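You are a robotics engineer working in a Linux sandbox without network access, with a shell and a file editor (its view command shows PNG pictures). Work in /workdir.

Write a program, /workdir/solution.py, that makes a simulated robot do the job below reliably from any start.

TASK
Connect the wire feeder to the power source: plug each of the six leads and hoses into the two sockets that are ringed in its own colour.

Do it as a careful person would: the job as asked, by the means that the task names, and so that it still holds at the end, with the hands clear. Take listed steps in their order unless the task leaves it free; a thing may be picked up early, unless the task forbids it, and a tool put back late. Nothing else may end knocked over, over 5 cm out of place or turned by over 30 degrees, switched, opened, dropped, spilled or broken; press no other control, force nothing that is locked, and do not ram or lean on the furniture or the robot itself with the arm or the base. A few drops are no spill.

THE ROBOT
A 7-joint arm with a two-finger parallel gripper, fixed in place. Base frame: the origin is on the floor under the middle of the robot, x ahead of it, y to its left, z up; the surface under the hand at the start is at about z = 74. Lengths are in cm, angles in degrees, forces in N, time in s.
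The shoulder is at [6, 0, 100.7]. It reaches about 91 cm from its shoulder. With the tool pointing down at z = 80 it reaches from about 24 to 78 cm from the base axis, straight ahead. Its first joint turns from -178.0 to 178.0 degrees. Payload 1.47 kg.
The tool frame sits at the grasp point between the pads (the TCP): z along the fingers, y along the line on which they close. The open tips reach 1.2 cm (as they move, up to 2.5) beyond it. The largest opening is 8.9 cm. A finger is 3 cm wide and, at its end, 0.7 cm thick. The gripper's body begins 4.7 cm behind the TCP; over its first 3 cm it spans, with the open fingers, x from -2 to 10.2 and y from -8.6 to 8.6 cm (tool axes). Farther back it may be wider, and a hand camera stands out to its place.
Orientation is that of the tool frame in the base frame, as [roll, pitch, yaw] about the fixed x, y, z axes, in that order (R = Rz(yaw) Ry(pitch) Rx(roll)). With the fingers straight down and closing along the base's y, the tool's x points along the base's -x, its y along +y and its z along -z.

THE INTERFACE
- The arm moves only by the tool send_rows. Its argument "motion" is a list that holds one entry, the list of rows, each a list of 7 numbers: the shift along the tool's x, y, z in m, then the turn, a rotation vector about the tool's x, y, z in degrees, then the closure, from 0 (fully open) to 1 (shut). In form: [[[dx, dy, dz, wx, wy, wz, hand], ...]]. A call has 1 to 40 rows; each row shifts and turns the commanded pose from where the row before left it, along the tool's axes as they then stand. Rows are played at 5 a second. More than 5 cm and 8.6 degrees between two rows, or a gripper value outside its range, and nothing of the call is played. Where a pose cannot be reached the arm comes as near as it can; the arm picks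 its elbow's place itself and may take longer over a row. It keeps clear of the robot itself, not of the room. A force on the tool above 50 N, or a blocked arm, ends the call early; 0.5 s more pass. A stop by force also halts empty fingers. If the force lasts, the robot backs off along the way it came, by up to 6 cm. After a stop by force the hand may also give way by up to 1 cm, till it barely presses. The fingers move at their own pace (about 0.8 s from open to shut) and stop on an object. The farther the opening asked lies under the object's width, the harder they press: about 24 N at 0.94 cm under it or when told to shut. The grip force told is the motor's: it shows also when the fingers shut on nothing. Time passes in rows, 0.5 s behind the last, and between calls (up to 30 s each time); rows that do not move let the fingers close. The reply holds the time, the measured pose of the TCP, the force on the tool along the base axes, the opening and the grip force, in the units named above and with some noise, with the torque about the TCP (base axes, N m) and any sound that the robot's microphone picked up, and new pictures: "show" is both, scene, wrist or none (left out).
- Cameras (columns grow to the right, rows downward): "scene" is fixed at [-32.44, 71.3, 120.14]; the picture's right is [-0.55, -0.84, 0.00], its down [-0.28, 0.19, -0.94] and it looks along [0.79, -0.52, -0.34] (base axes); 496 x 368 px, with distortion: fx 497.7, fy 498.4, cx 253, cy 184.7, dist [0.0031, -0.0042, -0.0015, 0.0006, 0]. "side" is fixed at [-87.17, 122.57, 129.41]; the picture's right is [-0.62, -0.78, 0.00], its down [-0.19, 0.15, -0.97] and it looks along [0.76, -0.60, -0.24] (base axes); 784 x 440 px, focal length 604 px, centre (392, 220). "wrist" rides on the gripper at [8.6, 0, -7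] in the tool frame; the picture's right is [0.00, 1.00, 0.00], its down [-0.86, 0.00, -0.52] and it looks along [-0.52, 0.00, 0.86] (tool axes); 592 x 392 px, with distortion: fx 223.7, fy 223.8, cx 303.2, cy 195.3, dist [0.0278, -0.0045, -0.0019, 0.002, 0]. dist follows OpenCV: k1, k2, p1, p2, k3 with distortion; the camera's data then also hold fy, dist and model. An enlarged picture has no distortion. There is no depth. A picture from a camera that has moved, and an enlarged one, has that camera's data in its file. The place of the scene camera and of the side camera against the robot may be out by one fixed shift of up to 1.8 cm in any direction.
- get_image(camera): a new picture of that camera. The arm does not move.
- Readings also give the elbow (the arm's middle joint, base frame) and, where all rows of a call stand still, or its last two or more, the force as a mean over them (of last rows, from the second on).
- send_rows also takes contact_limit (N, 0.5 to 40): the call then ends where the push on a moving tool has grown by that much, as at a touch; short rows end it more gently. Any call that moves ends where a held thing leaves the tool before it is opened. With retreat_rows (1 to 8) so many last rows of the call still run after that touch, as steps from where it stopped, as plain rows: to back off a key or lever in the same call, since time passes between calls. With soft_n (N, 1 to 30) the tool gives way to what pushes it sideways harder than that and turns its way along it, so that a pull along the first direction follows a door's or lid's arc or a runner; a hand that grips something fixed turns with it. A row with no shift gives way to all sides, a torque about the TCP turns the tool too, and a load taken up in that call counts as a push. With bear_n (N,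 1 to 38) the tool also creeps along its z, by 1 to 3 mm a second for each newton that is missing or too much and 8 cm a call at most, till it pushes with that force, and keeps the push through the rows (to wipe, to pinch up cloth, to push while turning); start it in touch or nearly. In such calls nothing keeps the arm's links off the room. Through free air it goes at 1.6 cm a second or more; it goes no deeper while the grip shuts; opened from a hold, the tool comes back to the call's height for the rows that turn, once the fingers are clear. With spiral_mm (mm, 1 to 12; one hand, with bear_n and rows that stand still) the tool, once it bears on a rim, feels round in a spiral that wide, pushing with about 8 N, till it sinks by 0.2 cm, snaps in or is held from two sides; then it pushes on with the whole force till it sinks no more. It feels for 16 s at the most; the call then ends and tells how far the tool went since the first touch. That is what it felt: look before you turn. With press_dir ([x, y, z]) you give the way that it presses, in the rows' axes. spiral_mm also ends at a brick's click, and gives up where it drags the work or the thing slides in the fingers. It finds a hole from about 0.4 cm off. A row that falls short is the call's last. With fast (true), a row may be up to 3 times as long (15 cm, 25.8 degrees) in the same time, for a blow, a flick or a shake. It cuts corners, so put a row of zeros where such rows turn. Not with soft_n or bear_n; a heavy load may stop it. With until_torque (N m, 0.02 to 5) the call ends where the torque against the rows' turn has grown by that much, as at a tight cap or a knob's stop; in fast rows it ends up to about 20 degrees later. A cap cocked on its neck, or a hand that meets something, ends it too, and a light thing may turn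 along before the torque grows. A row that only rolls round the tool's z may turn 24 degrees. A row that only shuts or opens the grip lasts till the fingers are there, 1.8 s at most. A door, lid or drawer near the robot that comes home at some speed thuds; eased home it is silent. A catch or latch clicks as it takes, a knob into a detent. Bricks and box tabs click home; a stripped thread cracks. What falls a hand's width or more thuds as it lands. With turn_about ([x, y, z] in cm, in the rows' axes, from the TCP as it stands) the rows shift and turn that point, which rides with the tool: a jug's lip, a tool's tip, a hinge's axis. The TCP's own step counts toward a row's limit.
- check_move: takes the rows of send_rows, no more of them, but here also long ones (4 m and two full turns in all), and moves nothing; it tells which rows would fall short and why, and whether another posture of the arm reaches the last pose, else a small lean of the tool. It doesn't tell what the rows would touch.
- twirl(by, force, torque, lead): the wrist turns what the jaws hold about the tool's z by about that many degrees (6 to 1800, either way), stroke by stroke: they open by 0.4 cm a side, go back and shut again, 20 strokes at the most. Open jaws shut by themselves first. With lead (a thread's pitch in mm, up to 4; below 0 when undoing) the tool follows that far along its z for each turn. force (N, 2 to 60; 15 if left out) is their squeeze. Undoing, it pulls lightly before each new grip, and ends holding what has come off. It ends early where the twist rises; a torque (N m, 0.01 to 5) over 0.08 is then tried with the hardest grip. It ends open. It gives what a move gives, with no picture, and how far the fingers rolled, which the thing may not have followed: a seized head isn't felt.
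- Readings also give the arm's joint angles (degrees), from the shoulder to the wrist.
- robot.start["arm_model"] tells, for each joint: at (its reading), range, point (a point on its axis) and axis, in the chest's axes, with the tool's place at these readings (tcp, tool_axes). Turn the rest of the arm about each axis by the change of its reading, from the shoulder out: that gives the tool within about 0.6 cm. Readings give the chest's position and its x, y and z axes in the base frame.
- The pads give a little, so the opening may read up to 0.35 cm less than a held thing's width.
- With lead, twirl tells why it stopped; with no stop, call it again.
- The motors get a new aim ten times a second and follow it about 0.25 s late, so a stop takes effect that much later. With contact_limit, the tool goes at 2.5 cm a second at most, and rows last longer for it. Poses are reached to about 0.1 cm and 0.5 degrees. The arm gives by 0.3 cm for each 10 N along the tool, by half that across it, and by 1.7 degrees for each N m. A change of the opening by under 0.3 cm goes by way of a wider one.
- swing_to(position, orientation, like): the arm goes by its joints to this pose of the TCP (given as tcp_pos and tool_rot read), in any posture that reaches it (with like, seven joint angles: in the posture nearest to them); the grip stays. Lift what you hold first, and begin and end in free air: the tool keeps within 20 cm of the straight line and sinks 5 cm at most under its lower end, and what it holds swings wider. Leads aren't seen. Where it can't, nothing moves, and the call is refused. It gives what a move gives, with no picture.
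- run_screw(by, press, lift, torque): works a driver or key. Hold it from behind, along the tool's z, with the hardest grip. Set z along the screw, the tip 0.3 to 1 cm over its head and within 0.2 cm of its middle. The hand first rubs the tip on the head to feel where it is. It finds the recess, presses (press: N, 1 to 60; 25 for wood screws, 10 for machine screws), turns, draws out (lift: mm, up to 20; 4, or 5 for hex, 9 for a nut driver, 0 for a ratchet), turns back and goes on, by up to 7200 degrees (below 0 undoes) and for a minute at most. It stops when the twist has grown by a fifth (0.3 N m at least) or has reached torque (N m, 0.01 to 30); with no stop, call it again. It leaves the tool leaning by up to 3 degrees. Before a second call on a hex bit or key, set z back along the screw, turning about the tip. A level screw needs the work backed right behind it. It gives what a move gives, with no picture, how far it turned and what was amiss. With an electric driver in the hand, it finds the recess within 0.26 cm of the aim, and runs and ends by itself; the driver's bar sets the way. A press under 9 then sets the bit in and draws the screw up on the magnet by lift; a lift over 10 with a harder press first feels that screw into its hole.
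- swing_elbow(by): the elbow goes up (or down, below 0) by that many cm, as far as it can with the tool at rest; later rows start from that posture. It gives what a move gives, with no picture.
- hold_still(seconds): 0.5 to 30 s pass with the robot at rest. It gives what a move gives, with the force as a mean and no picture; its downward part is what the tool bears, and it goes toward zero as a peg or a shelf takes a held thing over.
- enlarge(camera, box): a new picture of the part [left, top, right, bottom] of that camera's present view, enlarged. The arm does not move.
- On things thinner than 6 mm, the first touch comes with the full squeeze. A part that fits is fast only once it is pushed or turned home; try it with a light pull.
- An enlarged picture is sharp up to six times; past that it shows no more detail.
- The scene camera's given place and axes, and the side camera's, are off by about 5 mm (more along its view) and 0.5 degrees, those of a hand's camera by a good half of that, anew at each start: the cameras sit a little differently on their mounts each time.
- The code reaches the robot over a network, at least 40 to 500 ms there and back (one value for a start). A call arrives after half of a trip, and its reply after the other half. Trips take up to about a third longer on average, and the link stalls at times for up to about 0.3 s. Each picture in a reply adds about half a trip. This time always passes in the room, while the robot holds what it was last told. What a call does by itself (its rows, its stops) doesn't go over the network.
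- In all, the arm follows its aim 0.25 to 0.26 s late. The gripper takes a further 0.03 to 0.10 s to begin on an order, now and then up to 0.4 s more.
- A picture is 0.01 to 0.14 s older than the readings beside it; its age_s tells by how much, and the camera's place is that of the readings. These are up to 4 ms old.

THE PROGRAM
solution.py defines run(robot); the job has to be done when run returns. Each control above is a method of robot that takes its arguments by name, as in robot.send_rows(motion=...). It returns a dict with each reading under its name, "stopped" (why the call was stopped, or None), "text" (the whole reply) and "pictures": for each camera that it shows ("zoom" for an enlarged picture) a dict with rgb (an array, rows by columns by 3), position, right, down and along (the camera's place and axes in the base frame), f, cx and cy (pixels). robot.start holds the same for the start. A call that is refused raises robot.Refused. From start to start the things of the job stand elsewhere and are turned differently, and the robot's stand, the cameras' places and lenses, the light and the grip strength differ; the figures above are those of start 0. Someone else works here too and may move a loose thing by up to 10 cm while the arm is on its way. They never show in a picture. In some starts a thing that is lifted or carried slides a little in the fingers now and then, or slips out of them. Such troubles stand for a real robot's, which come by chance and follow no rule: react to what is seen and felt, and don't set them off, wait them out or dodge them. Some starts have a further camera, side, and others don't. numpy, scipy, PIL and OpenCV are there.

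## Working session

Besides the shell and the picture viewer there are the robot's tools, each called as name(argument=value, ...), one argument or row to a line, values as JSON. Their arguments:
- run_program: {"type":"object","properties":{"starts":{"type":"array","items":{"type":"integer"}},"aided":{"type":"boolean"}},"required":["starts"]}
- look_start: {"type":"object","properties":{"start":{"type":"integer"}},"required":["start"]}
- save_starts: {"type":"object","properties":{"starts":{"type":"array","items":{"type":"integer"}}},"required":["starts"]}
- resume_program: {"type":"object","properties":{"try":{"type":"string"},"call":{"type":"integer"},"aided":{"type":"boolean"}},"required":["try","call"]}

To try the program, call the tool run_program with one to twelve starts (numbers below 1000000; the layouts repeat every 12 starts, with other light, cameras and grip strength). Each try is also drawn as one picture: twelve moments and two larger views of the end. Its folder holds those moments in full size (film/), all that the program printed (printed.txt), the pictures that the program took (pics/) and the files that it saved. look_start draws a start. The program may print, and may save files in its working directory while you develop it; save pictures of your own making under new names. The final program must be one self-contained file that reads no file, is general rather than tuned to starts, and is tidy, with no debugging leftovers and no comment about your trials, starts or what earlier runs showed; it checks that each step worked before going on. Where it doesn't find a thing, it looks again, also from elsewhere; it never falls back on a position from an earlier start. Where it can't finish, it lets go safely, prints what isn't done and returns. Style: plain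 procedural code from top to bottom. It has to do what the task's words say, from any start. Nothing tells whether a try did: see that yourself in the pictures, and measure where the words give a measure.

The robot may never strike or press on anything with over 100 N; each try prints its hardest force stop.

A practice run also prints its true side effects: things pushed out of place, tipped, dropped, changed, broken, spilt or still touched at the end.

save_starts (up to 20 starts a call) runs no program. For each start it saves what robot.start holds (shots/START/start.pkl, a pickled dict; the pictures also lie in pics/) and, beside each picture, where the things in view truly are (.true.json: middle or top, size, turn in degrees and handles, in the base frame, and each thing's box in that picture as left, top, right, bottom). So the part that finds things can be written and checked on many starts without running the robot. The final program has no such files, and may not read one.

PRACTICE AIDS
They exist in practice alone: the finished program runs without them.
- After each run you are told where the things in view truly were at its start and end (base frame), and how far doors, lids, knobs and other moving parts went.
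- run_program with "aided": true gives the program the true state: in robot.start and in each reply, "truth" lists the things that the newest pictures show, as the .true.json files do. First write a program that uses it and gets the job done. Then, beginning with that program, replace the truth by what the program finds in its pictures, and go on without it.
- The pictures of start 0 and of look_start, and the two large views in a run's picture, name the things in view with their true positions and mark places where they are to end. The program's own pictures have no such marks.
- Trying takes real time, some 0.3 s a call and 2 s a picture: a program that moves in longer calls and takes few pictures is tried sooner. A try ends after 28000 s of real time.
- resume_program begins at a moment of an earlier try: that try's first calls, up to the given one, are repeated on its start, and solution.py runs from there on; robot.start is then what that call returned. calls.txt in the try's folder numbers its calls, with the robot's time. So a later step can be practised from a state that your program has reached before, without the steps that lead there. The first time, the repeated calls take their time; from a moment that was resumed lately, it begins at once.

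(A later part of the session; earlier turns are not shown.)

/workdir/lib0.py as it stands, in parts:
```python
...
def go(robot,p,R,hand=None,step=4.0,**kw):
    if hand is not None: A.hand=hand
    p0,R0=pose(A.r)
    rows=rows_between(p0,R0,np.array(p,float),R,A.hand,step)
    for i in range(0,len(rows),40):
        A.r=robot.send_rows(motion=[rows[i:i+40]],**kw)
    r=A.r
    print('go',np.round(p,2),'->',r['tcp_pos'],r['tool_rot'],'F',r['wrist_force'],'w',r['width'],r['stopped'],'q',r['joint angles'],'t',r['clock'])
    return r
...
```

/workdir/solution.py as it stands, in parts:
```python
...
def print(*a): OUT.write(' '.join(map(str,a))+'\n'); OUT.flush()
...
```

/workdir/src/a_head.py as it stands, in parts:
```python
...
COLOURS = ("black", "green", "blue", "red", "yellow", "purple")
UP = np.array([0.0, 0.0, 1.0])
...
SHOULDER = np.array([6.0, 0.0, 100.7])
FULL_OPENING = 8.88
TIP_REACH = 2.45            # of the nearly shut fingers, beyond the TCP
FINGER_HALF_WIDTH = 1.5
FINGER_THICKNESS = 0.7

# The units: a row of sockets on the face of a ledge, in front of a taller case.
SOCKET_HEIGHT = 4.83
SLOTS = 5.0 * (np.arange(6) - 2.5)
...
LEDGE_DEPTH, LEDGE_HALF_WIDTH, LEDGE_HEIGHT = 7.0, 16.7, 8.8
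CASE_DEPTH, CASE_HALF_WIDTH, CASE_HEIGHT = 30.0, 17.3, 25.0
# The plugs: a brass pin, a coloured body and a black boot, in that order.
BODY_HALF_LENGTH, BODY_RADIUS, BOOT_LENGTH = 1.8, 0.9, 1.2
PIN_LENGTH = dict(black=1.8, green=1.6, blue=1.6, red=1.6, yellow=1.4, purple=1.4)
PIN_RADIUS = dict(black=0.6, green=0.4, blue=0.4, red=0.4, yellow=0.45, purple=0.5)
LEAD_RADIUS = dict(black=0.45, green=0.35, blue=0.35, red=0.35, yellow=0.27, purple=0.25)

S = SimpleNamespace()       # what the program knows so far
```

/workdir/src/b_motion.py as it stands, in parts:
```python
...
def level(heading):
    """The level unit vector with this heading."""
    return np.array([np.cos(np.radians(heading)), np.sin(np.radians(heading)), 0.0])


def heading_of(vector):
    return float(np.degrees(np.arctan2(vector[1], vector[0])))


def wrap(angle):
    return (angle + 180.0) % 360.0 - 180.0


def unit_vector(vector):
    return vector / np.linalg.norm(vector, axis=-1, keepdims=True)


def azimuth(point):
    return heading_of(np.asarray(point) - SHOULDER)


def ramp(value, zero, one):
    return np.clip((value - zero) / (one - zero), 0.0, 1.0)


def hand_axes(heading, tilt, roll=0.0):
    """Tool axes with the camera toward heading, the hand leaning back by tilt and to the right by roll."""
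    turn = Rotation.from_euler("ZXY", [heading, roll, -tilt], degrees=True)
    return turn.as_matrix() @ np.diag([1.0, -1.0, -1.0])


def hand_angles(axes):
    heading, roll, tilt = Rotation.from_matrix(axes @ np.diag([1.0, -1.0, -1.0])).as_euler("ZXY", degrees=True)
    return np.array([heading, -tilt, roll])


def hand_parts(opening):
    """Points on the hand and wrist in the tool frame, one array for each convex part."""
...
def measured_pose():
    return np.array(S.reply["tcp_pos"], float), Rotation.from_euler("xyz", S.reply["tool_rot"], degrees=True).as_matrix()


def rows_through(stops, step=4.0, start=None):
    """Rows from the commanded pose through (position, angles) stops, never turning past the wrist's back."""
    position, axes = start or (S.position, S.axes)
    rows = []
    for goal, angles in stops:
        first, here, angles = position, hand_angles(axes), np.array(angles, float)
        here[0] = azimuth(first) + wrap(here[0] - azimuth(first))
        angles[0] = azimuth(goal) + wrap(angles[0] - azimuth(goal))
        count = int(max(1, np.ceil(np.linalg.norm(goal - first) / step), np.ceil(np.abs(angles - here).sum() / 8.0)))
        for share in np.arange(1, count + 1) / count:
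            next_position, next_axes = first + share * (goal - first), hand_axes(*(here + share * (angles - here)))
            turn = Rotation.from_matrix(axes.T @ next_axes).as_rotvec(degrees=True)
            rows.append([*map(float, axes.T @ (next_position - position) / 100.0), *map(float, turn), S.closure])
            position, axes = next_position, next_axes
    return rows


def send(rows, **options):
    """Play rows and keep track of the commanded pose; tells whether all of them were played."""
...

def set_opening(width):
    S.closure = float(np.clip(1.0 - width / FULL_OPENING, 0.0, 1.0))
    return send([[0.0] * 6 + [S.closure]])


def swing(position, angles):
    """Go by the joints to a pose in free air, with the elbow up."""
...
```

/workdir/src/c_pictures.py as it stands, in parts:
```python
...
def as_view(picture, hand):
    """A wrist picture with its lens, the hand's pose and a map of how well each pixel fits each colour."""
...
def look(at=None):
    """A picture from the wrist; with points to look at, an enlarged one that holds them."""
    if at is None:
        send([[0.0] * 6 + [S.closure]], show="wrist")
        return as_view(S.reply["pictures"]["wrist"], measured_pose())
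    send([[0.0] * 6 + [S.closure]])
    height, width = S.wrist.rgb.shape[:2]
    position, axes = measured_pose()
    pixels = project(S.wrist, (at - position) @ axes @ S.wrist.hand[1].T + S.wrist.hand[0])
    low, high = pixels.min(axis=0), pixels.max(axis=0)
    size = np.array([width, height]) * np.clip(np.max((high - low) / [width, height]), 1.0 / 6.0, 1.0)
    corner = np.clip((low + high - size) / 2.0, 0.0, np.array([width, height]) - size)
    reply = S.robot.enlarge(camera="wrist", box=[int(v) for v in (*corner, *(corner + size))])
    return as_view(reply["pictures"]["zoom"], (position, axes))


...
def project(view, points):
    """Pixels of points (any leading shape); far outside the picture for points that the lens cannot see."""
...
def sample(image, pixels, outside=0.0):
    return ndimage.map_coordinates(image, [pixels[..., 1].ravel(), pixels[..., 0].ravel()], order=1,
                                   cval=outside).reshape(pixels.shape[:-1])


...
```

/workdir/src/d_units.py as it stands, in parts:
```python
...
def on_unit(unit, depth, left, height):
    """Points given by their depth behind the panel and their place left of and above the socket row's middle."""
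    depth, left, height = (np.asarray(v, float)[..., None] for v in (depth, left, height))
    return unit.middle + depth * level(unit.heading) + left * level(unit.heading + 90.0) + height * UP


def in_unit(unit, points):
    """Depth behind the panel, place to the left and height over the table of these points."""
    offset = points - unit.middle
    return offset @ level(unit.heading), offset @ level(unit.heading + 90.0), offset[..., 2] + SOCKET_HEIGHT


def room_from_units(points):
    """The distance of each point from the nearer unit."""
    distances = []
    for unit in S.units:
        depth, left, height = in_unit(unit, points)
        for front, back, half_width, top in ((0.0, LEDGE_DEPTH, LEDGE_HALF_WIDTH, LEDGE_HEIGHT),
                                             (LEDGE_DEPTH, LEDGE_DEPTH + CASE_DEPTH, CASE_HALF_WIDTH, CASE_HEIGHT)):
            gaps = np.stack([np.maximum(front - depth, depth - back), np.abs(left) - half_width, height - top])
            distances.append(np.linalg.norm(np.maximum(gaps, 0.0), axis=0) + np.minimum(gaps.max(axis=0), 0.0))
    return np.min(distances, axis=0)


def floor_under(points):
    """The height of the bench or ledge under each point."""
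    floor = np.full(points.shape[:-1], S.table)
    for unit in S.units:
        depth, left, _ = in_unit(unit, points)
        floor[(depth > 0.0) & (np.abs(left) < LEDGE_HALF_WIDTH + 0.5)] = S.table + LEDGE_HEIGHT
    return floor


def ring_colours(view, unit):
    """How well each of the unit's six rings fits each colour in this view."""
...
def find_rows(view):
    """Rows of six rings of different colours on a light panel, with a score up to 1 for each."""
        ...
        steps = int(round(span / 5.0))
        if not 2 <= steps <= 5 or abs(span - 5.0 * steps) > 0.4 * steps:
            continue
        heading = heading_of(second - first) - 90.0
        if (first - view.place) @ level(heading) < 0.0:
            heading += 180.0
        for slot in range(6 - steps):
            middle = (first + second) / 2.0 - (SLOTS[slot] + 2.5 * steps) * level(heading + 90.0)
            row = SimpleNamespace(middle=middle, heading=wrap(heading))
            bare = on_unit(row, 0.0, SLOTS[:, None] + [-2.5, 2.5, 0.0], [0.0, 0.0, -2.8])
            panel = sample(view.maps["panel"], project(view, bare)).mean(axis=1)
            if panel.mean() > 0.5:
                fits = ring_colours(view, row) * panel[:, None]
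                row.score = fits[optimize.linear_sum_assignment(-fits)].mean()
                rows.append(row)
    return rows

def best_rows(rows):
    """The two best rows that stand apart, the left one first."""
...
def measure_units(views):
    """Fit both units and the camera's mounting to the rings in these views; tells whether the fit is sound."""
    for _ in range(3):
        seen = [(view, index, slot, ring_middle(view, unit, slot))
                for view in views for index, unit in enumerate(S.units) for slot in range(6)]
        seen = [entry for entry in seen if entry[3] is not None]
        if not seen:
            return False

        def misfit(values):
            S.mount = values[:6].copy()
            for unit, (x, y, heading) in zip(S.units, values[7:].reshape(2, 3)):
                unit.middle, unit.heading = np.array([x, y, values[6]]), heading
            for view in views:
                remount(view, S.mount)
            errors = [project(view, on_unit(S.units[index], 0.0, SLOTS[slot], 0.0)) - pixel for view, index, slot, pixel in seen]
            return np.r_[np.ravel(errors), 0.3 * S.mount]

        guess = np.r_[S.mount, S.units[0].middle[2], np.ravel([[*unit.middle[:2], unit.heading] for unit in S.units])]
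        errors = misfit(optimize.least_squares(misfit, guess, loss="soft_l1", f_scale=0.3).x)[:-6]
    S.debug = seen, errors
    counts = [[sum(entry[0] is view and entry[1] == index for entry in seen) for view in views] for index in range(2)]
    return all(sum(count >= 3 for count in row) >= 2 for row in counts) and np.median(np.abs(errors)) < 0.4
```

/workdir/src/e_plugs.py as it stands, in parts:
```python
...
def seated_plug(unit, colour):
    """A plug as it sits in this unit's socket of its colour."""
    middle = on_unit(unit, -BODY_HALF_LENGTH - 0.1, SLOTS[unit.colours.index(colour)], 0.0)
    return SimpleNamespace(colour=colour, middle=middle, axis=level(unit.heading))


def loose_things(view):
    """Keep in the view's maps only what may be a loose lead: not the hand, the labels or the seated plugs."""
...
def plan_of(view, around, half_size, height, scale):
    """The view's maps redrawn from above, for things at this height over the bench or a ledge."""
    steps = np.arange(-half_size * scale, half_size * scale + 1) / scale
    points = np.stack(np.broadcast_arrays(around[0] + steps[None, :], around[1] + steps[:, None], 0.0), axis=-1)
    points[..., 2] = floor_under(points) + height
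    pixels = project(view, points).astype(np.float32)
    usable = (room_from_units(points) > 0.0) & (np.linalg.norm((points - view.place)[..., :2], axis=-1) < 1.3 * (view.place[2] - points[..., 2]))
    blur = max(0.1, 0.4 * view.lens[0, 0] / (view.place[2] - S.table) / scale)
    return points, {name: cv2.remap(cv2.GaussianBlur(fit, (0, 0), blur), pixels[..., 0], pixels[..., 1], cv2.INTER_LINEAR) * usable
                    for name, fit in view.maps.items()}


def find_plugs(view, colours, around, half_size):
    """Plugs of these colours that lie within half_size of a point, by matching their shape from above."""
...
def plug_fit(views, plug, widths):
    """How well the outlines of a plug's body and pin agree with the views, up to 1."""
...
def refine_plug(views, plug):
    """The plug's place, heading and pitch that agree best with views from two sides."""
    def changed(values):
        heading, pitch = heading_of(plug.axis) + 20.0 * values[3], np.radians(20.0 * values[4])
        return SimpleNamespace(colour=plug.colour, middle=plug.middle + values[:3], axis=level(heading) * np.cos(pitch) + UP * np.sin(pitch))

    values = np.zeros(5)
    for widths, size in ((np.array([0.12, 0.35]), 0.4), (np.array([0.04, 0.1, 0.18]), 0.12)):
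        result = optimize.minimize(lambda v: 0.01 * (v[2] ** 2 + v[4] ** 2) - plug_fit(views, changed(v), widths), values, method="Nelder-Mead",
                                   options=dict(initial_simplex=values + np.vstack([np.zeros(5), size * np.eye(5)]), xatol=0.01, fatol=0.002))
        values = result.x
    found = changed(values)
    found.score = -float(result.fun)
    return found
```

```bash
cd /workdir && python3 - <<'E'
s=open('src/a_head.py').read()
s=s.replace('''FULL_OPENING = 8.88
''','''CAMERA = np.array([8.6, 0.0, -7.0])     # in the tool frame
FULL_OPENING = 8.88
''').replace('''FINGER_THICKNESS = 0.7
''','''FINGER_THICKNESS = 0.7
STIFFNESS = 20.0            # N per cm, of the arm and the pads along a held plug
''')
open('src/a_head.py','w').write(s)

s=open('src/b_motion.py').read()
a=s.index('def rows_through'); b=s.index('def set_opening')
s=s[:a]+'''def poses_through(stops, step=4.0):
    """Poses from the commanded one through (position, angles) stops; the hand never turns past the wrist's back."""
    position, here = S.position, hand_angles(S.axes)
    turn = wrap(here[0] - azimuth(position))
    if abs(turn) > 120.0 and turn * S.reply["joint angles"][6] > 0.0:
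        turn -= 360.0 * np.sign(turn)
    here[0] = azimuth(position) + turn
    poses = []
    for goal, angles in stops:
        angles = np.array([azimuth(goal) + wrap(angles[0] - azimuth(goal)), *angles[1:]])
        count = int(max(1, np.ceil(np.linalg.norm(goal - position) / step), np.ceil(np.abs(angles - here).sum() / 8.0)))
        poses += [(position + share * (goal - position), hand_axes(*(here + share * (angles - here))))
                  for share in np.arange(1, count + 1) / count]
        position, here = goal, angles
    return poses


def play(poses, **options):
    """Send the hand through these poses and keep track of the commanded one; tells whether it got there."""
    for first in range(0, len(poses), 40):
        rows = []
        for position, axes in poses[first:first + 40]:
            turn = Rotation.from_matrix(S.axes.T @ axes).as_rotvec(degrees=True)
            rows.append([*map(float, (position - S.position) @ S.axes / 100.0), *map(float, turn), S.closure])
            S.position, S.axes = position, axes
        S.reply = S.robot.send_rows(motion=[rows], **options)
        position, axes = measured_pose()
        give = np.linalg.norm(S.reply["wrist_force"]) / STIFFNESS
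        turned = np.degrees(Rotation.from_matrix(axes.T @ S.axes).magnitude())
        if S.reply["stopped"] or np.linalg.norm(position - S.position) > 0.5 + give or turned > 3.0 + 5.0 * give:
            S.position, S.axes = position, axes
            return False
    return True


def move(*stops, step=4.0, **options):
    return play(poses_through(stops, step), **options)


def shift(offset, step=4.0, **options):
    return move((S.position + offset, hand_angles(S.axes)), step=step, **options)


'''+s[b:]
s=s.replace("return send([[0.0] * 6 + [S.closure]])","return play([(S.position, S.axes)])")
open('src/b_motion.py','w').write(s)

s=open('src/c_pictures.py').read()
s=s.replace('''        send([[0.0] * 6 + [S.closure]], show="wrist")
        return as_view(S.reply["pictures"]["wrist"], measured_pose())
    send([[0.0] * 6 + [S.closure]])
''','''        play([(S.position, S.axes)], show="wrist")
        S.wrist = as_view(S.reply["pictures"]["wrist"], measured_pose())
        return S.wrist
    play([(S.position, S.axes)])
''')
open('src/c_pictures.py','w').write(s)

s=open('src/d_units.py').read()
a=s.index('def room_from_units'); b=s.index('def floor_under')
s=s[:a]+'''def room_from_units(points, seated_plugs=False):
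    """The distance of each point from the nearer unit, and if asked from the plugs that stand out of it."""
    room = np.full(points.shape[:-1], 100.0)
    for unit in S.units:
        depth, left, height = in_unit(unit, points)
        boxes = [(0.0, LEDGE_DEPTH, 0.0, LEDGE_HALF_WIDTH, LEDGE_HEIGHT), (LEDGE_DEPTH, LEDGE_DEPTH + CASE_DEPTH, 0.0, CASE_HALF_WIDTH, CASE_HEIGHT)]
        if seated_plugs:
            boxes += [(-SEATED_LENGTH, 0.0, socket_left(unit, colour), BODY_RADIUS, SOCKET_HEIGHT + BODY_RADIUS) for colour in unit.filled]
        for front, back, middle, half_width, top in boxes:
            gaps = np.stack([np.maximum(front - depth, depth - back), np.abs(left - middle) - half_width, height - top])
            room = np.minimum(room, np.linalg.norm(np.maximum(gaps, 0.0), axis=0) + np.minimum(gaps.max(axis=0), 0.0))
    return room


def hidden_by_units(view, points):
    """Which of these points have a ledge between them and the camera."""
    sight = view.place - points
    hidden = np.zeros(points.shape[:-1], bool)
    for height in (LEDGE_HEIGHT, LEDGE_HEIGHT / 2.0):
        share = np.clip((S.table + height - 0.1 - points[..., 2:]) / sight[..., 2:], 0.0, 1.0)
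        hidden |= room_from_units(points + share * sight) < 0.0
    return hidden


def socket_left(unit, colour):
    return SLOTS[unit.colours.index(colour)]


def socket_of(unit, colour):
    return on_unit(unit, 0.0, socket_left(unit, colour), 0.0)


'''+s[b:]
s=s.replace("row = SimpleNamespace(middle=middle, heading=wrap(heading))","row = SimpleNamespace(middle=middle, heading=wrap(heading), colours=[], filled=set())")
s=s.replace("    S.debug = seen, errors\n","")
open('src/d_units.py','w').write(s)

s=open('src/a_head.py').read()
s=s.replace('''BODY_HALF_LENGTH, BODY_RADIUS, BOOT_LENGTH = 1.8, 0.9, 1.2
''','''BODY_HALF_LENGTH, BODY_RADIUS = 1.8, 0.9
SEATED_LENGTH = 5.0         # of what stands out of a socket
''')
s=s.replace('''LEAD_RADIUS = dict(black=0.45, green=0.35, blue=0.35, red=0.35, yellow=0.27, purple=0.25)
''','')
open('src/a_head.py','w').write(s)

s=open('src/e_plugs.py').read()
s=s.replace("middle = on_unit(unit, -BODY_HALF_LENGTH - 0.1, SLOTS[unit.colours.index(colour)], 0.0)","middle = socket_of(unit, colour) - (BODY_HALF_LENGTH + 0.1) * level(unit.heading)")
s=s.replace("usable = (room_from_units(points) > 0.0) & (","usable = ~hidden_by_units(view, points) & (")
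open('src/e_plugs.py','w').write(s)
E
cat > src/f_survey.py <<'E'


# ---------------------------------------------------------------- getting about and looking round

def room_for_hand(position, axes, opening=3.0):
    return room_from_units(position + np.vstack(hand_parts(opening)) @ axes.T, seated_plugs=True).min()


def cleared(position, angles):
    """The nearest position toward the robot where the hand, turned this way, has room."""
    for _ in range(25):
        if room_for_hand(position, hand_axes(*angles)) > 1.5:
            break
        position = position - level(S.bench.heading)
    return position


def travel(position, angles, step=4.0):
    """Go to a pose in free air by a way that keeps off the units; tells whether the hand got there."""
    for attempt in range(2):
        here = hand_angles(S.axes)
        wanted = min(1.5, room_for_hand(S.position, S.axes) - 0.2, room_for_hand(position, hand_axes(*angles)) - 0.2)
        turns = wrap(here[0] - azimuth(S.position)), wrap(angles[0] - azimuth(position))
        for detour in (0.0, 3.0, 6.0, 10.0, 15.0):
            away = -detour * level(S.bench.heading)
            stops = [(S.position + away, here), (position + away, angles), (position, angles)]
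            if turns[0] * turns[1] < 0.0 and min(np.abs(turns)) > 30.0 and max(np.abs(turns)) < 150.0:
                halfway = (S.position + position) / 2.0 + away
                stops.insert(1, (halfway, (azimuth(halfway), 10.0, 0.0)))
            poses = poses_through(stops if detour else stops[1:-1], step)
            if min(room_for_hand(*pose) for pose in poses) > wanted:
                break
        if play(poses):
            return True
        if attempt or S.reply["stopped"] or S.closure == 1.0 or not reset_posture():
            return False


def reset_posture():
    """Bring the arm to its plain posture in the open, in front of the units."""
    position = SHOULDER * [1.0, 1.0, 0.0] + 34.0 * level(azimuth(S.position)) + (S.table + 30.0) * UP
    move((position, hand_angles(S.axes)))
    return room_for_hand(S.position, S.axes) > 8.0 and swing(position, (azimuth(position), 0.0, 0.0))


def go_above(point, heading, height, tilt=25.0):
    """Put the camera this high above a point, or as near to that as the units allow."""
    angles = (azimuth(point) + np.clip(wrap(heading - azimuth(point)), -140.0, 140.0), tilt, 0.0)
    return travel(cleared(point + height * UP - hand_axes(*angles) @ CAMERA, angles), angles)


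def rough_rows():
    """Rows of sockets in the pictures of the start; the hand's camera is the better judge of their distance."""
    rows = []
    for camera, picture in S.reply["pictures"].items():
        for row in find_rows(as_view(picture, measured_pose())):
            row.score *= 1.0 if camera == "wrist" else 0.9
            rows.append(row)
    return rows


def take_units(units):
    """Work with these units from now on."""
    S.units = units
    if len(units) == 2:
        S.bench = SimpleNamespace(middle=(units[0].middle + units[1].middle) / 2.0, heading=heading_of(units[0].middle - units[1].middle) - 90.0)
    elif units:
        S.bench = units[0]


def search_units(rough):
    """Look in front of the roughly placed units, then beside them, then all round, till both rows are plainly seen."""
    rows = []
    take_units(rough)
    side = -np.sign(S.reply["joint angles"][6])
    places = [(on_unit(unit, -21.0, 0.0, 0.0), unit.heading + 90.0 * side) for unit in rough[::int(side)]]
    places += [(on_unit(unit, -21.0, 22.0 * way, 0.0), unit.heading + 90.0 * way) for unit in rough for way in (1.0, -1.0)]
    places += [(np.array([*SHOULDER[:2], S.table + SOCKET_HEIGHT]) + 35.0 * level(way), way + 90.0) for way in (90.0, 55.0, 20.0, -15.0, -50.0)]
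    for point, heading in places:
        go_above(point, heading, 32.0, tilt=31.0)
        rows += find_rows(look())
        found = best_rows(rows)
        if len(found) == 2 and min(unit.score for unit in found) > 0.87:
            break
        take_units(best_rows(found + [unit for unit in rough if all(np.linalg.norm(unit.middle - row.middle) > 31.0 for row in found)]))
    take_units(found)
    return len(found) == 2


def bench_views(depth=-16.0):
    """Wide views from above, from end to end of the bench, beginning at the end that the hand faces."""
    side = np.sign(wrap(hand_angles(S.axes)[0] - S.bench.heading))
    views = []
    for along in (27.0 * side, 2.0 * side, -2.0 * side, -27.0 * side):
        go_above(on_unit(S.bench, depth, along, 0.0), S.bench.heading + 90.0 * np.sign(along), 29.0, tilt=31.0)
        views.append(look())
    return views


def panel_view(unit):
    """A view of a unit's rings from close by, with the hand rolled toward them."""
    side = 1.0 if unit is S.units[0] else -1.0
    angles = (unit.heading + 90.0 * side, 25.0, -40.0 * side)
    travel(cleared(on_unit(unit, -12.0, -3.0 * side, 7.0), angles), angles)
    return look()


def find_units():
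    """Find and measure both units and note the plugs round them; tells whether that worked."""
    rough = best_rows(rough_rows())
    for depth in (-16.0, -20.0, -13.0):
        if search_units(rough):
            first, second = S.units[::int(np.sign(wrap(hand_angles(S.axes)[0] - S.bench.heading)))]
            views = [panel_view(first), *bench_views(depth), panel_view(second)]
            if measure_units(views):
                S.table = S.units[0].middle[2] - SOCKET_HEIGHT
                take_units(S.units)
                worst = 1.0
                for unit in S.units:
                    fits = np.sort([ring_colours(view, unit) for view in views], axis=0)[-2:].mean(axis=0)
                    slots, colours = optimize.linear_sum_assignment(-fits)
                    unit.colours, worst = [COLOURS[index] for index in colours], min(worst, fits[slots, colours].min())
                if worst > 0.5:
                    for view in views[1:-1]:
                        note_plugs(view)
                    return True
        rough, S.mount = S.units, np.zeros(6)
    return False


def open_sockets(colour):
    return [unit for unit in S.units if colour not in unit.filled]


def note_plugs(view):
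    """Bring the list of loose plugs up to date with a wide view."""
    colours = [colour for colour in COLOURS if open_sockets(colour)]
    found = find_plugs(loose_things(view), colours, view.place, 34.0)
    kept = []
    for plug in S.plugs:
        ends = plug.middle + np.array([[-3.5], [0.0], [3.5]]) * plug.axis
        in_view = sample(view.maps["seen"], project(view, ends)).min() > 0.5 and not hidden_by_units(view, ends).any()
        if not in_view or np.linalg.norm((plug.middle - view.place)[:2]) > 0.75 * (view.place[2] - plug.middle[2]):
            kept.append(plug)
    S.plugs = []
    for plug in sorted(kept + found, key=lambda plug: -plug.score):
        rivals = [other for other in S.plugs if other.colour == plug.colour]
        apart = all(np.linalg.norm((other.middle - plug.middle)[:2]) > (3.0 if other.colour == plug.colour else 1.3) for other in S.plugs)
        if plug.score > 0.4 and apart and len(rivals) < len(open_sockets(plug.colour)) and np.linalg.norm(plug.middle - SHOULDER) < 85.0:
            S.plugs.append(plug)


def survey(depth):
    S.plugs = []
    for view in bench_views(depth):
        note_plugs(view)


def inspect(plug):
    """Find a noted plug again and measure it from two sides; gives it with the wide and the enlarged view, or None."""
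    aside = level(heading_of(plug.axis) + 90.0)
    aside *= np.sign((on_unit(S.bench, -18.0, 0.0, 0.0) - plug.middle) @ level(S.bench.heading) * (aside @ level(S.bench.heading)) + 1e-6)
    go_above(plug.middle + 8.0 * aside, heading_of(plug.axis), 27.0)
    wide = look()
    note_plugs(wide)
    near = [other for other in S.plugs if other.colour == plug.colour and np.linalg.norm(other.middle - plug.middle) < 14.0]
    if not near:
        return None
    plug = min(near, key=lambda other: np.linalg.norm(other.middle - plug.middle))
    S.plugs.remove(plug)
    go_above(plug.middle, heading_of(plug.axis), 20.0, tilt=20.0)
    close = loose_things(look(at=plug.middle + 6.5 * np.array([level(heading_of(plug.axis) + turn) for turn in (0.0, 90.0, 180.0, 270.0)])))
    seen = max(find_plugs(close, [plug.colour], plug.middle, 9.0), key=lambda other: other.score, default=None)
    if seen is None or seen.score < 0.4:
        return None
    views = [wide, close] if np.linalg.norm(seen.middle - plug.middle) < 2.5 else [close]
    plug = refine_plug(views, seen)
    if plug.score < 0.25:
        return None
    plug.score = seen.score
    S.plugs.append(plug)
    return plug, wide, close
E
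cat > src/g_handling.py <<'E'


# ---------------------------------------------------------------- taking hold

def plan_grip(plug, tilt, roll, opening, turned=False):
    """The hand's pose to grip a plug's body, as deep as the floor lets the fingers go."""
    axis = -plug.axis if turned else plug.axis
    angles = (heading_of(axis), tilt + np.degrees(np.arcsin(axis[2])), roll)
    axes, lean = hand_axes(*angles), np.radians(tilt)
    lift = axes @ [np.sin(lean), 0.0, -np.cos(lean)]
    position = plug.middle - (GRIP_BEHIND if tilt else 0.0) * axis + (TIP_REACH * np.cos(lean) + FINGER_HALF_WIDTH * np.sin(lean) - GRIP_DEPTH) * lift
    outer = opening / 2.0 + FINGER_THICKNESS
    corners = position + np.array([(x, y, TIP_REACH) for x in (-FINGER_HALF_WIDTH, FINGER_HALF_WIDTH) for y in (-outer, outer)]) @ axes.T
    rise = max(0.0, floor_under(plug.middle[None])[0] + 0.08 - corners[:, 2].min()) / lift[2]
    return SimpleNamespace(position=position + rise * lift, angles=angles, lift=lift, opening=opening, depth=GRIP_DEPTH - rise)


def grip_has_room(grip):
    axes = hand_axes(*grip.angles)
    return (abs(wrap(grip.angles[0] - azimuth(grip.position))) < 150.0
            and min(room_for_hand(grip.position + rise * grip.lift, axes, grip.opening) for rise in (0.0, 2.0, 4.0)) > 0.3)


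def clutter_under_fingers(view, plug, opening):
    """The share of a fingertip's way down and in that is not bare bench, for the worse of the two."""
    along, across = np.meshgrid(np.linspace(-1.9, 1.1, 16), np.linspace(BODY_RADIUS + 0.2, opening / 2.0 + FINGER_THICKNESS + 0.05, 8))
    heading = heading_of(plug.axis)
    shares = []
    for side in (90.0, -90.0):
        points = plug.middle - 0.4 * UP + along[..., None] * level(heading) + across[..., None] * level(heading + side)
        shares.append(1.0 - sample(view.maps["wood"], project(view, points)).mean())
    return max(shares)


def grip_to_insert(plug, view):
    """The best grip with which the plug can go straight to its socket; None if the units leave no room for one."""
    for roll in (0.0, 6.0, -6.0, 11.0, -11.0):
        grips = [plan_grip(plug, GRIP_TILT, roll, opening) for opening in (3.0, 2.3)]
        grips = [grip for grip in grips if grip.depth > 0.4 and grip_has_room(grip)]
        for grip in grips:
            grip.clutter = clutter_under_fingers(view, plug, grip.opening)
        if grips:
            return min(grips, key=lambda grip: grip.clutter - 0.05 * grip.opening)
    return None


def grip_to_fetch(plug):
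    """An upright grip, rolled away from the units as far as need be, that is good enough to move the plug."""
    for roll in (0.0, 8.0, 14.0, 19.0, 24.0, 28.0):
        for side, turned in itertools.product((1.0, -1.0), (False, True)):
            grip = plan_grip(plug, 0.0, side * roll, 2.3, turned)
            if grip.depth > -0.1 and grip_has_room(grip):
                return grip
    return None


def grip_on_lead(view, colour, near):
    """An upright grip on the lead of this colour where it lies free, as close as can be to a point."""
    scale = 5
    points, maps = plan_of(view, view.place, 26.0, 0.35, scale)
    x, y = np.meshgrid(*[np.arange(-3 * scale, 3 * scale + 1) / scale] * 2)
    headings = np.arange(0.0, 180.0, 15.0)
    scores = []
    for heading in headings:
        along, across = np.abs(x * level(heading)[0] + y * level(heading)[1]), np.abs(y * level(heading)[0] - x * level(heading)[1])
        lead, beside = (along <= 1.8) & (across <= 0.2), (along <= 1.8) & (across >= 0.8) & (across <= 1.7)
        scores.append(ramp(cv2.filter2D(maps[colour], -1, lead / lead.sum()), 0.2, 0.8)
                      * ramp(cv2.filter2D(maps["wood"], -1, beside / beside.sum()), 0.6, 0.95))
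    best, turn = np.max(scores, axis=0), np.argmax(scores, axis=0)
    merit = np.where(best > 0.5, best - np.linalg.norm((points - near)[..., :2], axis=-1) / 15.0, -np.inf)
    while np.isfinite(merit.max()):
        cell = np.unravel_index(np.argmax(merit), merit.shape)
        for heading in sorted(headings[turn[cell]] + np.array([0.0, 180.0]), key=lambda way: abs(wrap(way - azimuth(points[cell])))):
            grip = SimpleNamespace(position=points[cell] + (TIP_REACH - 0.35) * UP, angles=(heading, 0.0, 0.0), lift=UP, opening=2.0, depth=0.35)
            if grip_has_room(grip):
                return grip
        merit[np.linalg.norm(points - points[cell], axis=-1) < 1.0] = -np.inf
    return None


def take_hold(grip, least_depth, widths):
    """Go down, shut the fingers and check that they hold a thing of the right width; if not, let go again."""
    set_opening(grip.opening)
    if not travel(grip.position + 3.5 * grip.lift, grip.angles):
        return False
    move((grip.position, grip.angles), step=0.35, contact_limit=4.0)
    if grip.depth - (measured_pose()[0] - grip.position) @ grip.lift > least_depth:
        set_opening(0.0)
        if widths[0] < S.reply["width"] < widths[1]:
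            return True
    let_go(grip.lift, grip.opening)
    return False


def let_go(way=UP, opening=2.8):
    set_opening(opening)
    shift(3.0 * way, step=1.0)
    shift(max(0.0, S.table + CARRY_HEIGHT + 2.0 - S.position[2]) * UP)


def holding(least=1.4):
    return S.reply["width"] > least


def free_spot(view, colour, near, heading):
    """The nearest place to a point where a plug with this heading would lie on bare bench, with room for the hand."""
    scale = 2
    points, maps = plan_of(view, near, 18.0, 0.4, scale)
    x, y = np.meshgrid(*[np.arange(-5 * scale, 5 * scale + 1) / scale] * 2)
    zone = (np.abs(x * level(heading)[0] + y * level(heading)[1]) <= 3.5) & (np.abs(y * level(heading)[0] - x * level(heading)[1]) <= 2.5)
    free = cv2.filter2D(np.minimum(maps["wood"] + maps[colour], 1.0), -1, zone / zone.sum(), borderType=cv2.BORDER_CONSTANT)
    cost = 70.0 * (1.0 - free) + np.linalg.norm((points - near)[..., :2], axis=-1) + 10.0 * np.maximum(0.0, 9.5 - room_from_units(points, seated_plugs=True))
    cost += 30.0 * (points[..., 2] > S.table + 1.0) + 3.0 * np.maximum(0.0, 27.0 - np.linalg.norm((points - SHOULDER)[..., :2], axis=-1))
    for unit in S.units:
        if colour in unit.filled:
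            cost += 5.0 * np.maximum(0.0, np.linalg.norm(points - socket_of(unit, colour), axis=-1) - SLACK_SPAN)
    return points[np.unravel_index(np.argmin(cost), cost.shape)] * [1.0, 1.0, 0.0] + S.table * UP


def put_down(spot, heading, tilt):
    """Lay what the fingers hold on the bench at a spot, and let go."""
    angles = (heading, tilt, 0.0)
    tips = TIP_REACH * np.cos(np.radians(tilt)) + FINGER_HALF_WIDTH * np.sin(np.radians(abs(tilt)))
    if travel(spot + max(8.0, S.position[2] - spot[2]) * UP, angles, step=2.5) and travel(spot + (tips + 2.5) * UP, angles, step=2.0):
        shift(-2.35 * UP, step=0.35, contact_limit=3.0)
    elif holding(0.2):
        shift((floor_under(S.position[None])[0] + tips + 0.3 - S.position[2]) * UP, step=0.5, contact_limit=3.0)
    let_go()


def fetch(colour, grip, widths, spot, heading):
    """Move a plug or its lead to a better place."""
    if not take_hold(grip, -0.15, widths):
        return False
    shift(4.0 * grip.lift, step=1.0)
    put_down(spot, heading, 0.0)
    return True


# ---------------------------------------------------------------- plugging in

def held_plug(colour, middle, lean):
    """The middle of the held plug in the tool frame and its lean to the tool's x, measured from where they were."""
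    position, axes = measured_pose()
    along = np.array([np.cos(np.radians(lean)), 0.0, np.sin(np.radians(lean))])
    view = look(at=position + (middle + np.array([[-2.8], [4.6]]) * along) @ axes.T)
    position, axes = view.hand

    def posed(values):
        angle = np.radians(lean + 20.0 * values[2])
        return SimpleNamespace(colour=colour, middle=position + axes @ (middle + [values[0], 0.0, values[1]]),
                               axis=axes @ [np.cos(angle), 0.0, np.sin(angle)])

    values = np.zeros(3)
    for widths, size in ((np.array([0.1, 0.3, 0.5]), 0.4), (np.array([0.03, 0.07, 0.12]), 0.15)):
        result = optimize.minimize(lambda v: 0.01 * v @ v - plug_fit([view], posed(v), widths), values, method="Nelder-Mead",
                                   options=dict(initial_simplex=values + np.vstack([np.zeros(3), size * np.eye(3)]), xatol=0.01, fatol=0.001))
        values = result.x
    return middle + [values[0], 0.0, values[1]], lean + 20.0 * values[2], -float(result.fun)


def pose_at_socket(unit, colour, middle, lean, gap):
    """The hand's pose that puts the held pin's tip this far in front of its socket."""
    angles = (unit.heading, lean, 0.0)
    reach = BODY_HALF_LENGTH + PIN_LENGTH[colour] + gap
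    return socket_of(unit, colour) - reach * level(unit.heading) - hand_axes(*angles) @ middle, angles


def push_on(unit):
    """The force with which the hand pushes toward the panel."""
    return -float((np.array(S.reply["wrist_force"]) - S.free_force) @ level(unit.heading))


def holds_fast(unit):
    """Pull lightly on the plug, in small steps; tells whether it stayed in."""
    inward = level(unit.heading)
    shift(-max(0.0, push_on(unit)) / STIFFNESS * inward, step=0.3)
    for _ in range(7):
        play(poses_through([(S.position - 0.15 * inward, hand_angles(S.axes))]) * 3)
        if push_on(unit) < -4.5:
            shift(-push_on(unit) / STIFFNESS * inward, step=0.3)
            return True
    return False


def insert(unit, colour, middle, lean):
    """Bring the held plug to its socket, push it home and try it; tells whether it sits."""
    position, angles = pose_at_socket(unit, colour, middle, lean, 3.0)
    if not (travel(position + (CARRY_HEIGHT - SOCKET_HEIGHT) * UP, angles, step=2.5) and move((position, angles), step=1.0)):
        return False
    for attempt in range(3):
        if not holding():
            return False
        middle, lean, fit = held_plug(colour, middle, lean)
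        along, lift = np.cos(np.radians(lean)), np.sin(np.radians(lean))
        ahead = middle[0] * along + middle[2] * lift + BODY_HALF_LENGTH - (FINGER_HALF_WIDTH * along + TIP_REACH * lift)
        if fit < 0.25 or not 13.0 < lean < 40.0 or ahead < 0.1:
            return False
        play(poses_through([pose_at_socket(unit, colour, middle, lean, 0.7)], step=1.0))
        play([(S.position, S.axes)] * 3)
        S.free_force = np.array(S.reply["wrist_force"])
        if attempt:
            move(pose_at_socket(unit, colour, middle, lean, -PIN_LENGTH[colour]), step=0.2, contact_limit=3.0)
            play([(S.position, S.axes)] * 5, bear_n=18.0 + 4.0 * attempt, spiral_mm=6.0, press_dir=[float(along), 0.0, float(lift)])
            S.position, S.axes = measured_pose()
        else:
            move(pose_at_socket(unit, colour, middle, lean, -PIN_LENGTH[colour] - 0.9), step=0.2, contact_limit=22.0)
        left = (pose_at_socket(unit, colour, middle, lean, -PIN_LENGTH[colour])[0] - measured_pose()[0]) @ level(unit.heading)
        if left < 0.4 and holds_fast(unit):
            let_go(unit_vector(UP - 0.45 * level(unit.heading)))
            return True
        move(pose_at_socket(unit, colour, middle, lean, 3.0), step=0.5)
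    return False
E
cat > src/h_job.py <<'E'


# ---------------------------------------------------------------- the job

def unit_for(plug):
    """The unit that this end of a lead goes to, chosen so that the lead gets no curl."""
    units = open_sockets(plug.colour)
    others = [other for other in S.plugs if other.colour == plug.colour and other is not plug]
    if len(units) == 1 or not others:
        return min(units, key=lambda unit: np.linalg.norm(socket_of(unit, plug.colour) - plug.middle))
    this, that, chord = (wrap(heading_of(way) - S.bench.heading) for way in (plug.axis, others[0].axis, others[0].middle - plug.middle))
    bend = wrap(chord - this - 180.0) + wrap(that - chord) - that + this
    return units[0] if bend > 0.0 else units[1]


def setbacks_of(plug):
    return sum(colour == plug.colour and np.linalg.norm(place - plug.middle) < 6.0 for colour, place in S.setbacks)


def cost_of(plug):
    """The lowest goes first: plugs near the panels, second ends of leads, and ends that don't drag the other one."""
    cost = -max(in_unit(unit, plug.middle)[0] for unit in S.units) + 0.05 * np.linalg.norm(plug.middle - S.position)
    if len(open_sockets(plug.colour)) == 1:
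        cost -= 10.0
    for other in S.plugs:
        if other.colour == plug.colour and other is not plug:
            cost += max(0.0, np.linalg.norm(socket_of(unit_for(plug), plug.colour) - other.middle) - SLACK_SPAN)
    return cost + 40.0 * setbacks_of(plug) + 20.0 * (plug.score < 0.6)


def connect(plug, grip, wide):
    """Take a plug to its socket; if it won't go in, lay it down again."""
    unit = unit_for(plug)
    if not take_hold(grip, 0.3, (1.55, 2.05)):
        return False
    S.plugs.remove(plug)
    position, axes = measured_pose()
    middle, along = (plug.middle - position) @ axes * [1.0, 0.0, 1.0], plug.axis @ axes
    if (shift(4.0 * grip.lift, step=1.0) and shift(max(0.0, S.table + CARRY_HEIGHT + 2.0 - S.position[2]) * UP, step=2.0)
            and insert(unit, plug.colour, middle, np.degrees(np.arctan2(along[2], along[0])))):
        unit.filled.add(plug.colour)
        return True
    if holding(0.2):
        shift(max(0.0, S.table + CARRY_HEIGHT + 2.0 - S.position[2]) * UP, step=2.0)
        spot = free_spot(wide, plug.colour, plug.middle, heading_of(plug.axis))
        put_down(spot, heading_of(plug.axis), GRIP_TILT)
    else:
        spot = S.position * [1.0, 1.0, 0.0] + S.table * UP
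        let_go()
    S.plugs.append(SimpleNamespace(colour=plug.colour, middle=spot + BODY_RADIUS * UP, axis=plug.axis, score=0.6))
    return False


def fetch_by_lead(colour, near, wide):
    """Draw a plug that cannot be gripped or seen into the open by its lead."""
    grip = grip_on_lead(wide, colour, near)
    if grip is not None:
        go_above(grip.position - TIP_REACH * UP, grip.angles[0], 21.0, tilt=20.0)
        grip = grip_on_lead(loose_things(look()), colour, grip.position)
    if grip is None:
        return False
    target = free_spot(wide, colour, near, heading_of(near - grip.position))
    spot = free_spot(wide, colour, grip.position + target - near, grip.angles[0])
    return fetch(colour, grip, (0.15, 1.3), spot, grip.angles[0])


def work_on(noted):
    """One go at a plug: plug it in if it lies well, else move it to where it does, or leave it for later."""
    found = inspect(noted)
    if found is None:
        S.setbacks.append((noted.colour, noted.middle))
        return
    plug, wide, close = found
    setbacks = setbacks_of(plug)
    grip = grip_to_insert(plug, close)
    if grip is not None and grip.clutter < 0.2 and setbacks % 3 < 2:
        if connect(plug, grip, wide):
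            return
    elif grip is None or setbacks:
        grip = grip_to_fetch(plug)
        if grip is not None and setbacks % 4 < 3:
            spot = free_spot(wide, plug.colour, plug.middle, heading_of(plug.axis))
            turn = wrap(heading_of(plug.axis) - azimuth(spot))
            if fetch(plug.colour, grip, (1.4, 2.9), spot, grip.angles[0] + np.clip(turn, -120.0, 120.0) - turn):
                S.setbacks.append((plug.colour, plug.middle))
                plug.middle = spot + BODY_RADIUS * UP
                S.fetched = plug.colour
                return
        else:
            fetch_by_lead(plug.colour, plug.middle, wide)
    S.setbacks.append((plug.colour, plug.middle))


def check_sockets():
    """Look at every socket and strike from the filled ones those that hold no plug of their colour."""
    for unit in S.units:
        go_above(on_unit(unit, -7.0, 0.0, 0.0), unit.heading + (90.0 if unit is S.units[0] else -90.0), 22.0, tilt=31.0)
        view = look()
        for colour in list(unit.filled):
            plug = seated_plug(unit, colour)
            body = plug.middle + np.linspace(-1.3, 1.3, 7)[:, None] * plug.axis
            if sample(view.maps[colour], project(view, body)).mean() < 0.5:
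                unit.filled.remove(colour)


def run(robot):
    S.robot, S.reply, S.closure = robot, robot.start, 0.0
    S.position, S.axes = measured_pose()
    S.mount, S.table, S.units, S.plugs, S.setbacks = np.zeros(6), 74.0, [], [], []
    S.bench = SimpleNamespace(heading=azimuth(S.position))
    rough = best_rows(rough_rows())
    set_opening(1.0)
    if not find_units(rough):
        print("Not done: the two rows of sockets were not found, so no lead is plugged in.")
        return

    surveys = 0
    for _ in range(60):
        if not any(open_sockets(colour) for colour in COLOURS):
            check_sockets()
            if not any(open_sockets(colour) for colour in COLOURS):
                break
        plugs = [plug for plug in S.plugs if open_sockets(plug.colour) and setbacks_of(plug) < 8]
        if plugs:
            work_on(min(plugs, key=cost_of))
        elif surveys < 4:
            survey((-16.0, -21.0, -11.0, -16.0)[surveys])
            surveys += 1
        else:
            break

    go_above(on_unit(S.bench, -18.0, 0.0, 0.0), hand_angles(S.axes)[0], 28.0, tilt=10.0)
    for colour in COLOURS:
        for unit in open_sockets(colour):
            print(f"Not done: the {colour} lead is not plugged into the {'left' if unit is S.units[0] else 'right'} unit.")
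E
python3 - <<'E'
s=open('/workdir/src/f_survey.py').read()
s=s.replace('''def find_units():''','def find_units(rough):').replace('''    rough = best_rows(rough_rows())
    for depth''','''    for depth''')
open('/workdir/src/f_survey.py','w').write(s)
s=open('/workdir/src/a_head.py').read()
s=s.replace('''S = SimpleNamespace()''','''SLACK_SPAN = 50.0           # from a socket to the far plug of its lead, with the lead still slack

# Handling.
GRIP_TILT = 20.0            # the hand leans back by this much over a plug that is to go in
GRIP_BEHIND = 0.9           # the TCP behind the body's middle, so that the fingers stay off the panel
GRIP_DEPTH = 0.8            # the fingers' lowest corner under the plug's axis
CARRY_HEIGHT = 10.0         # of a carried plug over the bench

S = SimpleNamespace()''').replace('purple=0.5)\n\nSLACK','purple=0.5)\nSLACK')
open('/workdir/src/a_head.py','w').write(s)
E
cat > dev_tail.py <<'E'


# ======== dev instrumentation
import pickle as _pk, time as _t, traceback as _tb
_OUT=open('out.txt','w'); _LOG=[]; _N=[0]; _D=[0]; _TRUTH=[None]
def _f(x):
    if isinstance(x,np.ndarray): return str(np.round(x,2).tolist()).replace(' ','') if x.size<10 else 'arr'
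    if isinstance(x,(float,np.floating)): return '%.2f'%x
    if isinstance(x,SimpleNamespace):
        if hasattr(x,'rgb'): return 'view%s'%getattr(x,'n','')
        if hasattr(x,'axis'): return '<%s %s h%.0f p%.0f s%.2f>'%(x.colour,_f(x.middle),heading_of(x.axis),np.degrees(np.arcsin(x.axis[2])),getattr(x,'score',0))
        if hasattr(x,'filled'): return '<unit %s h%.1f s%.2f>'%(_f(x.middle),x.heading,x.score)
        return '<'+' '.join(k+'='+_f(v) for k,v in vars(x).items() if k!='lift')+'>'
    if isinstance(x,(list,tuple)): return '('+' '.join(map(_f,x))+')'
    return str(x)
def _say(*a): _OUT.write(' '*_D[0]+' '.join(x if isinstance(x,str) else _f(x) for x in a)+'\n'); _OUT.flush()
def _wrap(name,args=True):
    f=globals()[name]
    def g(*a,**k):
        _say('>',name,*(a if args else ())); _D[0]+=1
        try: r=f(*a,**k)
        finally: _D[0]-=1
        if r is not None: _say('<',name,r)
        return r
    globals()[name]=g
def _quiet(name):
    f=globals()[name]
    def g(*a,**k):
        r=f(*a,**k); _say('=',name,r); return r
    globals()[name]=g
for _n in _WRAP: _wrap(_n)
for _n in _QUIET: _quiet(_n)
class _Robot:
    def __init__(s,r): s._r=r; s.start=r.start; s.Refused=r.Refused
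    def __getattr__(s,n):
        def g(**k):
            r=getattr(s._r,n)(**k); _N[0]+=1
            if r.get('truth'): _TRUTH[0]=r['truth']
            if 'tcp_pos' in r:
                extra=[l for l in r['text'].split('\n') if 'heard' in l or 'short' in l or 'spiral' in l or 'sank' in l]
                _say('.c%d'%_N[0],'t%.0f'%r['clock'],n[:5],str(len(k['motion'][0])) if 'motion' in k else '',','.join(x[:7] for x in k if x!='motion'),np.array(r['tcp_pos']),np.round(hand_angles(Rotation.from_euler('xyz',r['tool_rot'],degrees=True).as_matrix())),'F',np.array(r['wrist_force']),'w',r['width'],'J',np.round(r['joint angles']).astype(int),('STOP '+str(r['stopped'])) if r['stopped'] else '',*extra)
            return r
        return g
_look=look
def look(at=None):
    v=_look(at); v.n=len(_LOG)
    state=dict(units=[dict(vars(u),filled=set(u.filled)) for u in S.units],mount=S.mount.copy(),table=S.table,bench=dict(vars(S.bench)),plugs=[dict(vars(p)) for p in S.plugs],setbacks=list(S.setbacks),closure=S.closure,position=S.position,axes=S.axes)
    _LOG.append(dict(view={k:(x if k!='rgb' else cv2.imencode('.png',x)[1]) for k,x in vars(v).items() if k!='maps'},truth=_TRUTH[0],call=_N[0],state=state))
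    _say('VIEW',str(v.n),'call',str(_N[0])); return v
_note=note_plugs
def note_plugs(v):
    _note(v); _say('plugs',*['%s[%.0f,%.0f]%.2f'%(p.colour[:3],*p.middle[:2],p.score) for p in S.plugs])
_run=run
def run(robot):
    t0=_t.time()
    try: _run(_Robot(robot))
    except Exception: _say(_tb.format_exc()); print(_tb.format_exc()[-600:])
    _pk.dump(_LOG,open('log.pkl','wb')); print('real %.0f s, clock %.0f, setbacks %s'%(_t.time()-t0,S.reply['clock'],[c for c,_ in S.setbacks]))
E
cat > build.py <<'E'
import glob,sys
src=''.join(open(f).read() for f in sorted(glob.glob('/workdir/src/*.py')))
if len(sys.argv)<2 or sys.argv[1]!='final':
    import re
    names=set(re.findall(r'^def (\w+)',src,re.M))
    W=[n for n in 'find_units search_units survey inspect take_hold put_down fetch insert holds_fast connect fetch_by_lead work_on check_sockets reset_posture look_for_lead recover'.split() if n in names]
    Q=[n for n in 'measure_units refine_plug grip_to_insert grip_to_fetch grip_on_lead free_spot held_plug seat_gap'.split() if n in names]
    src+='\n_WRAP=%r;_QUIET=%r\n'%(W,Q)+open('/workdir/dev_tail.py').read()
    for extra in sys.argv[1:]: src+=open(extra).read()
open('/workdir/solution.py','w').write(src); compile(src,'s','exec')
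E
python3 build.py && python3 -m pyflakes solution.py 2>&1 | head
```

```text
python3.13: No module named pyflakes
```

run_program(
  starts=[2],
  aided=true,
)

```text
start 2: the program ran to its end; ended at 59 s after 19 calls; force stops 0; side effects: none; picture: runs/010_start2/film.png
truly, at the start (base frame, cm): black weld lead middle [43.5, -24.2, 74.4]; black plug middle [43.4, 9.1, 74.9], turned 0.0 degrees; black plug middle [43.8, -57.5, 74.9], turned 0.0 degrees; green gas hose middle [47.1, -8.1, 74.4]; green plug middle [46.6, 25.1, 74.9], turned 1.0 degrees; green plug middle [47.5, -41.3, 74.9], turned 1.0 degrees; blue water hose middle [50.9, -21.0, 74.4]; blue plug middle [52.3, 12.2, 74.9], turned -3.0 degrees; blue plug middle [49.4, -54.1, 74.9], turned -3.0 degrees; red water hose middle [54.5, -6.5, 74.4]; red plug middle [56.0, 26.7, 74.9], turned -3.0 degrees; red plug middle [53.0, -39.7, 74.9], turned -3.0 degrees; yellow motor lead middle [58.1, -23.7, 74.4]; yellow plug middle [59.2, 9.4, 74.9], turned -2.0 degrees; yellow plug middle [56.9, -56.8, 74.9], turned -2.0 degrees; purple sensor lead middle [62.5, -15.7, 74.4]
truly, at the end (base frame, cm): black weld lead middle [43.5, -24.2, 74.4]; black plug middle [43.4, 9.1, 74.9], turned 0.0 degrees; black plug middle [43.8, -57.5, 74.9], turned 0.0 degrees; green gas hose middle [47.1, -8.1, 74.4]; green plug middle [46.6, 25.1, 74.9], turned 1.0 degrees; green plug middle [47.5, -41.3, 74.9], turned 1.0 degrees; blue water hose middle [50.9, -21.0, 74.4]; blue plug middle [52.3, 12.2, 74.9], turned -3.0 degrees; blue plug middle [49.4, -54.1, 74.9], turned -3.0 degrees; red water hose middle [54.5, -6.5, 74.4]; red plug middle [56.0, 26.7, 74.9], turned -3.0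 degrees; red plug middle [53.0, -39.7, 74.9], turned -3.0 degrees; yellow motor lead middle [58.1, -23.7, 74.4]; yellow plug middle [59.2, 9.4, 74.9], turned -2.0 degrees; yellow plug middle [56.9, -56.8, 74.9], turned -2.0 degrees; purple sensor lead middle [62.5, -15.7, 74.4]
    try: _run(_Robot(robot))
         ~~~~^^^^^^^^^^^^^^^
  File "solution.py", line 1066, in run
    work_on(min(plugs, key=cost_of))
    ~~~~~~~^^^^^^^^^^^^^^^^^^^^^^^^^
  File "solution.py", line 1099, in g
    try: r=f(*a,**k)
           ~^^^^^^^^
  File "solution.py", line 1010, in work_on
    found = inspect(noted)
  File "solution.py", line 1099, in g
    try: r=f(*a,**k)
           ~^^^^^^^^
  File "solution.py", line 716, in inspect
    S.plugs.remove(plug)
    ~~~~~~~~~~~~~~^^^^^^
ValueError: The truth value of an array with more than one element is ambiguous. Use a.any() or a.all()

real 51 s, clock 59, setbacks []
```

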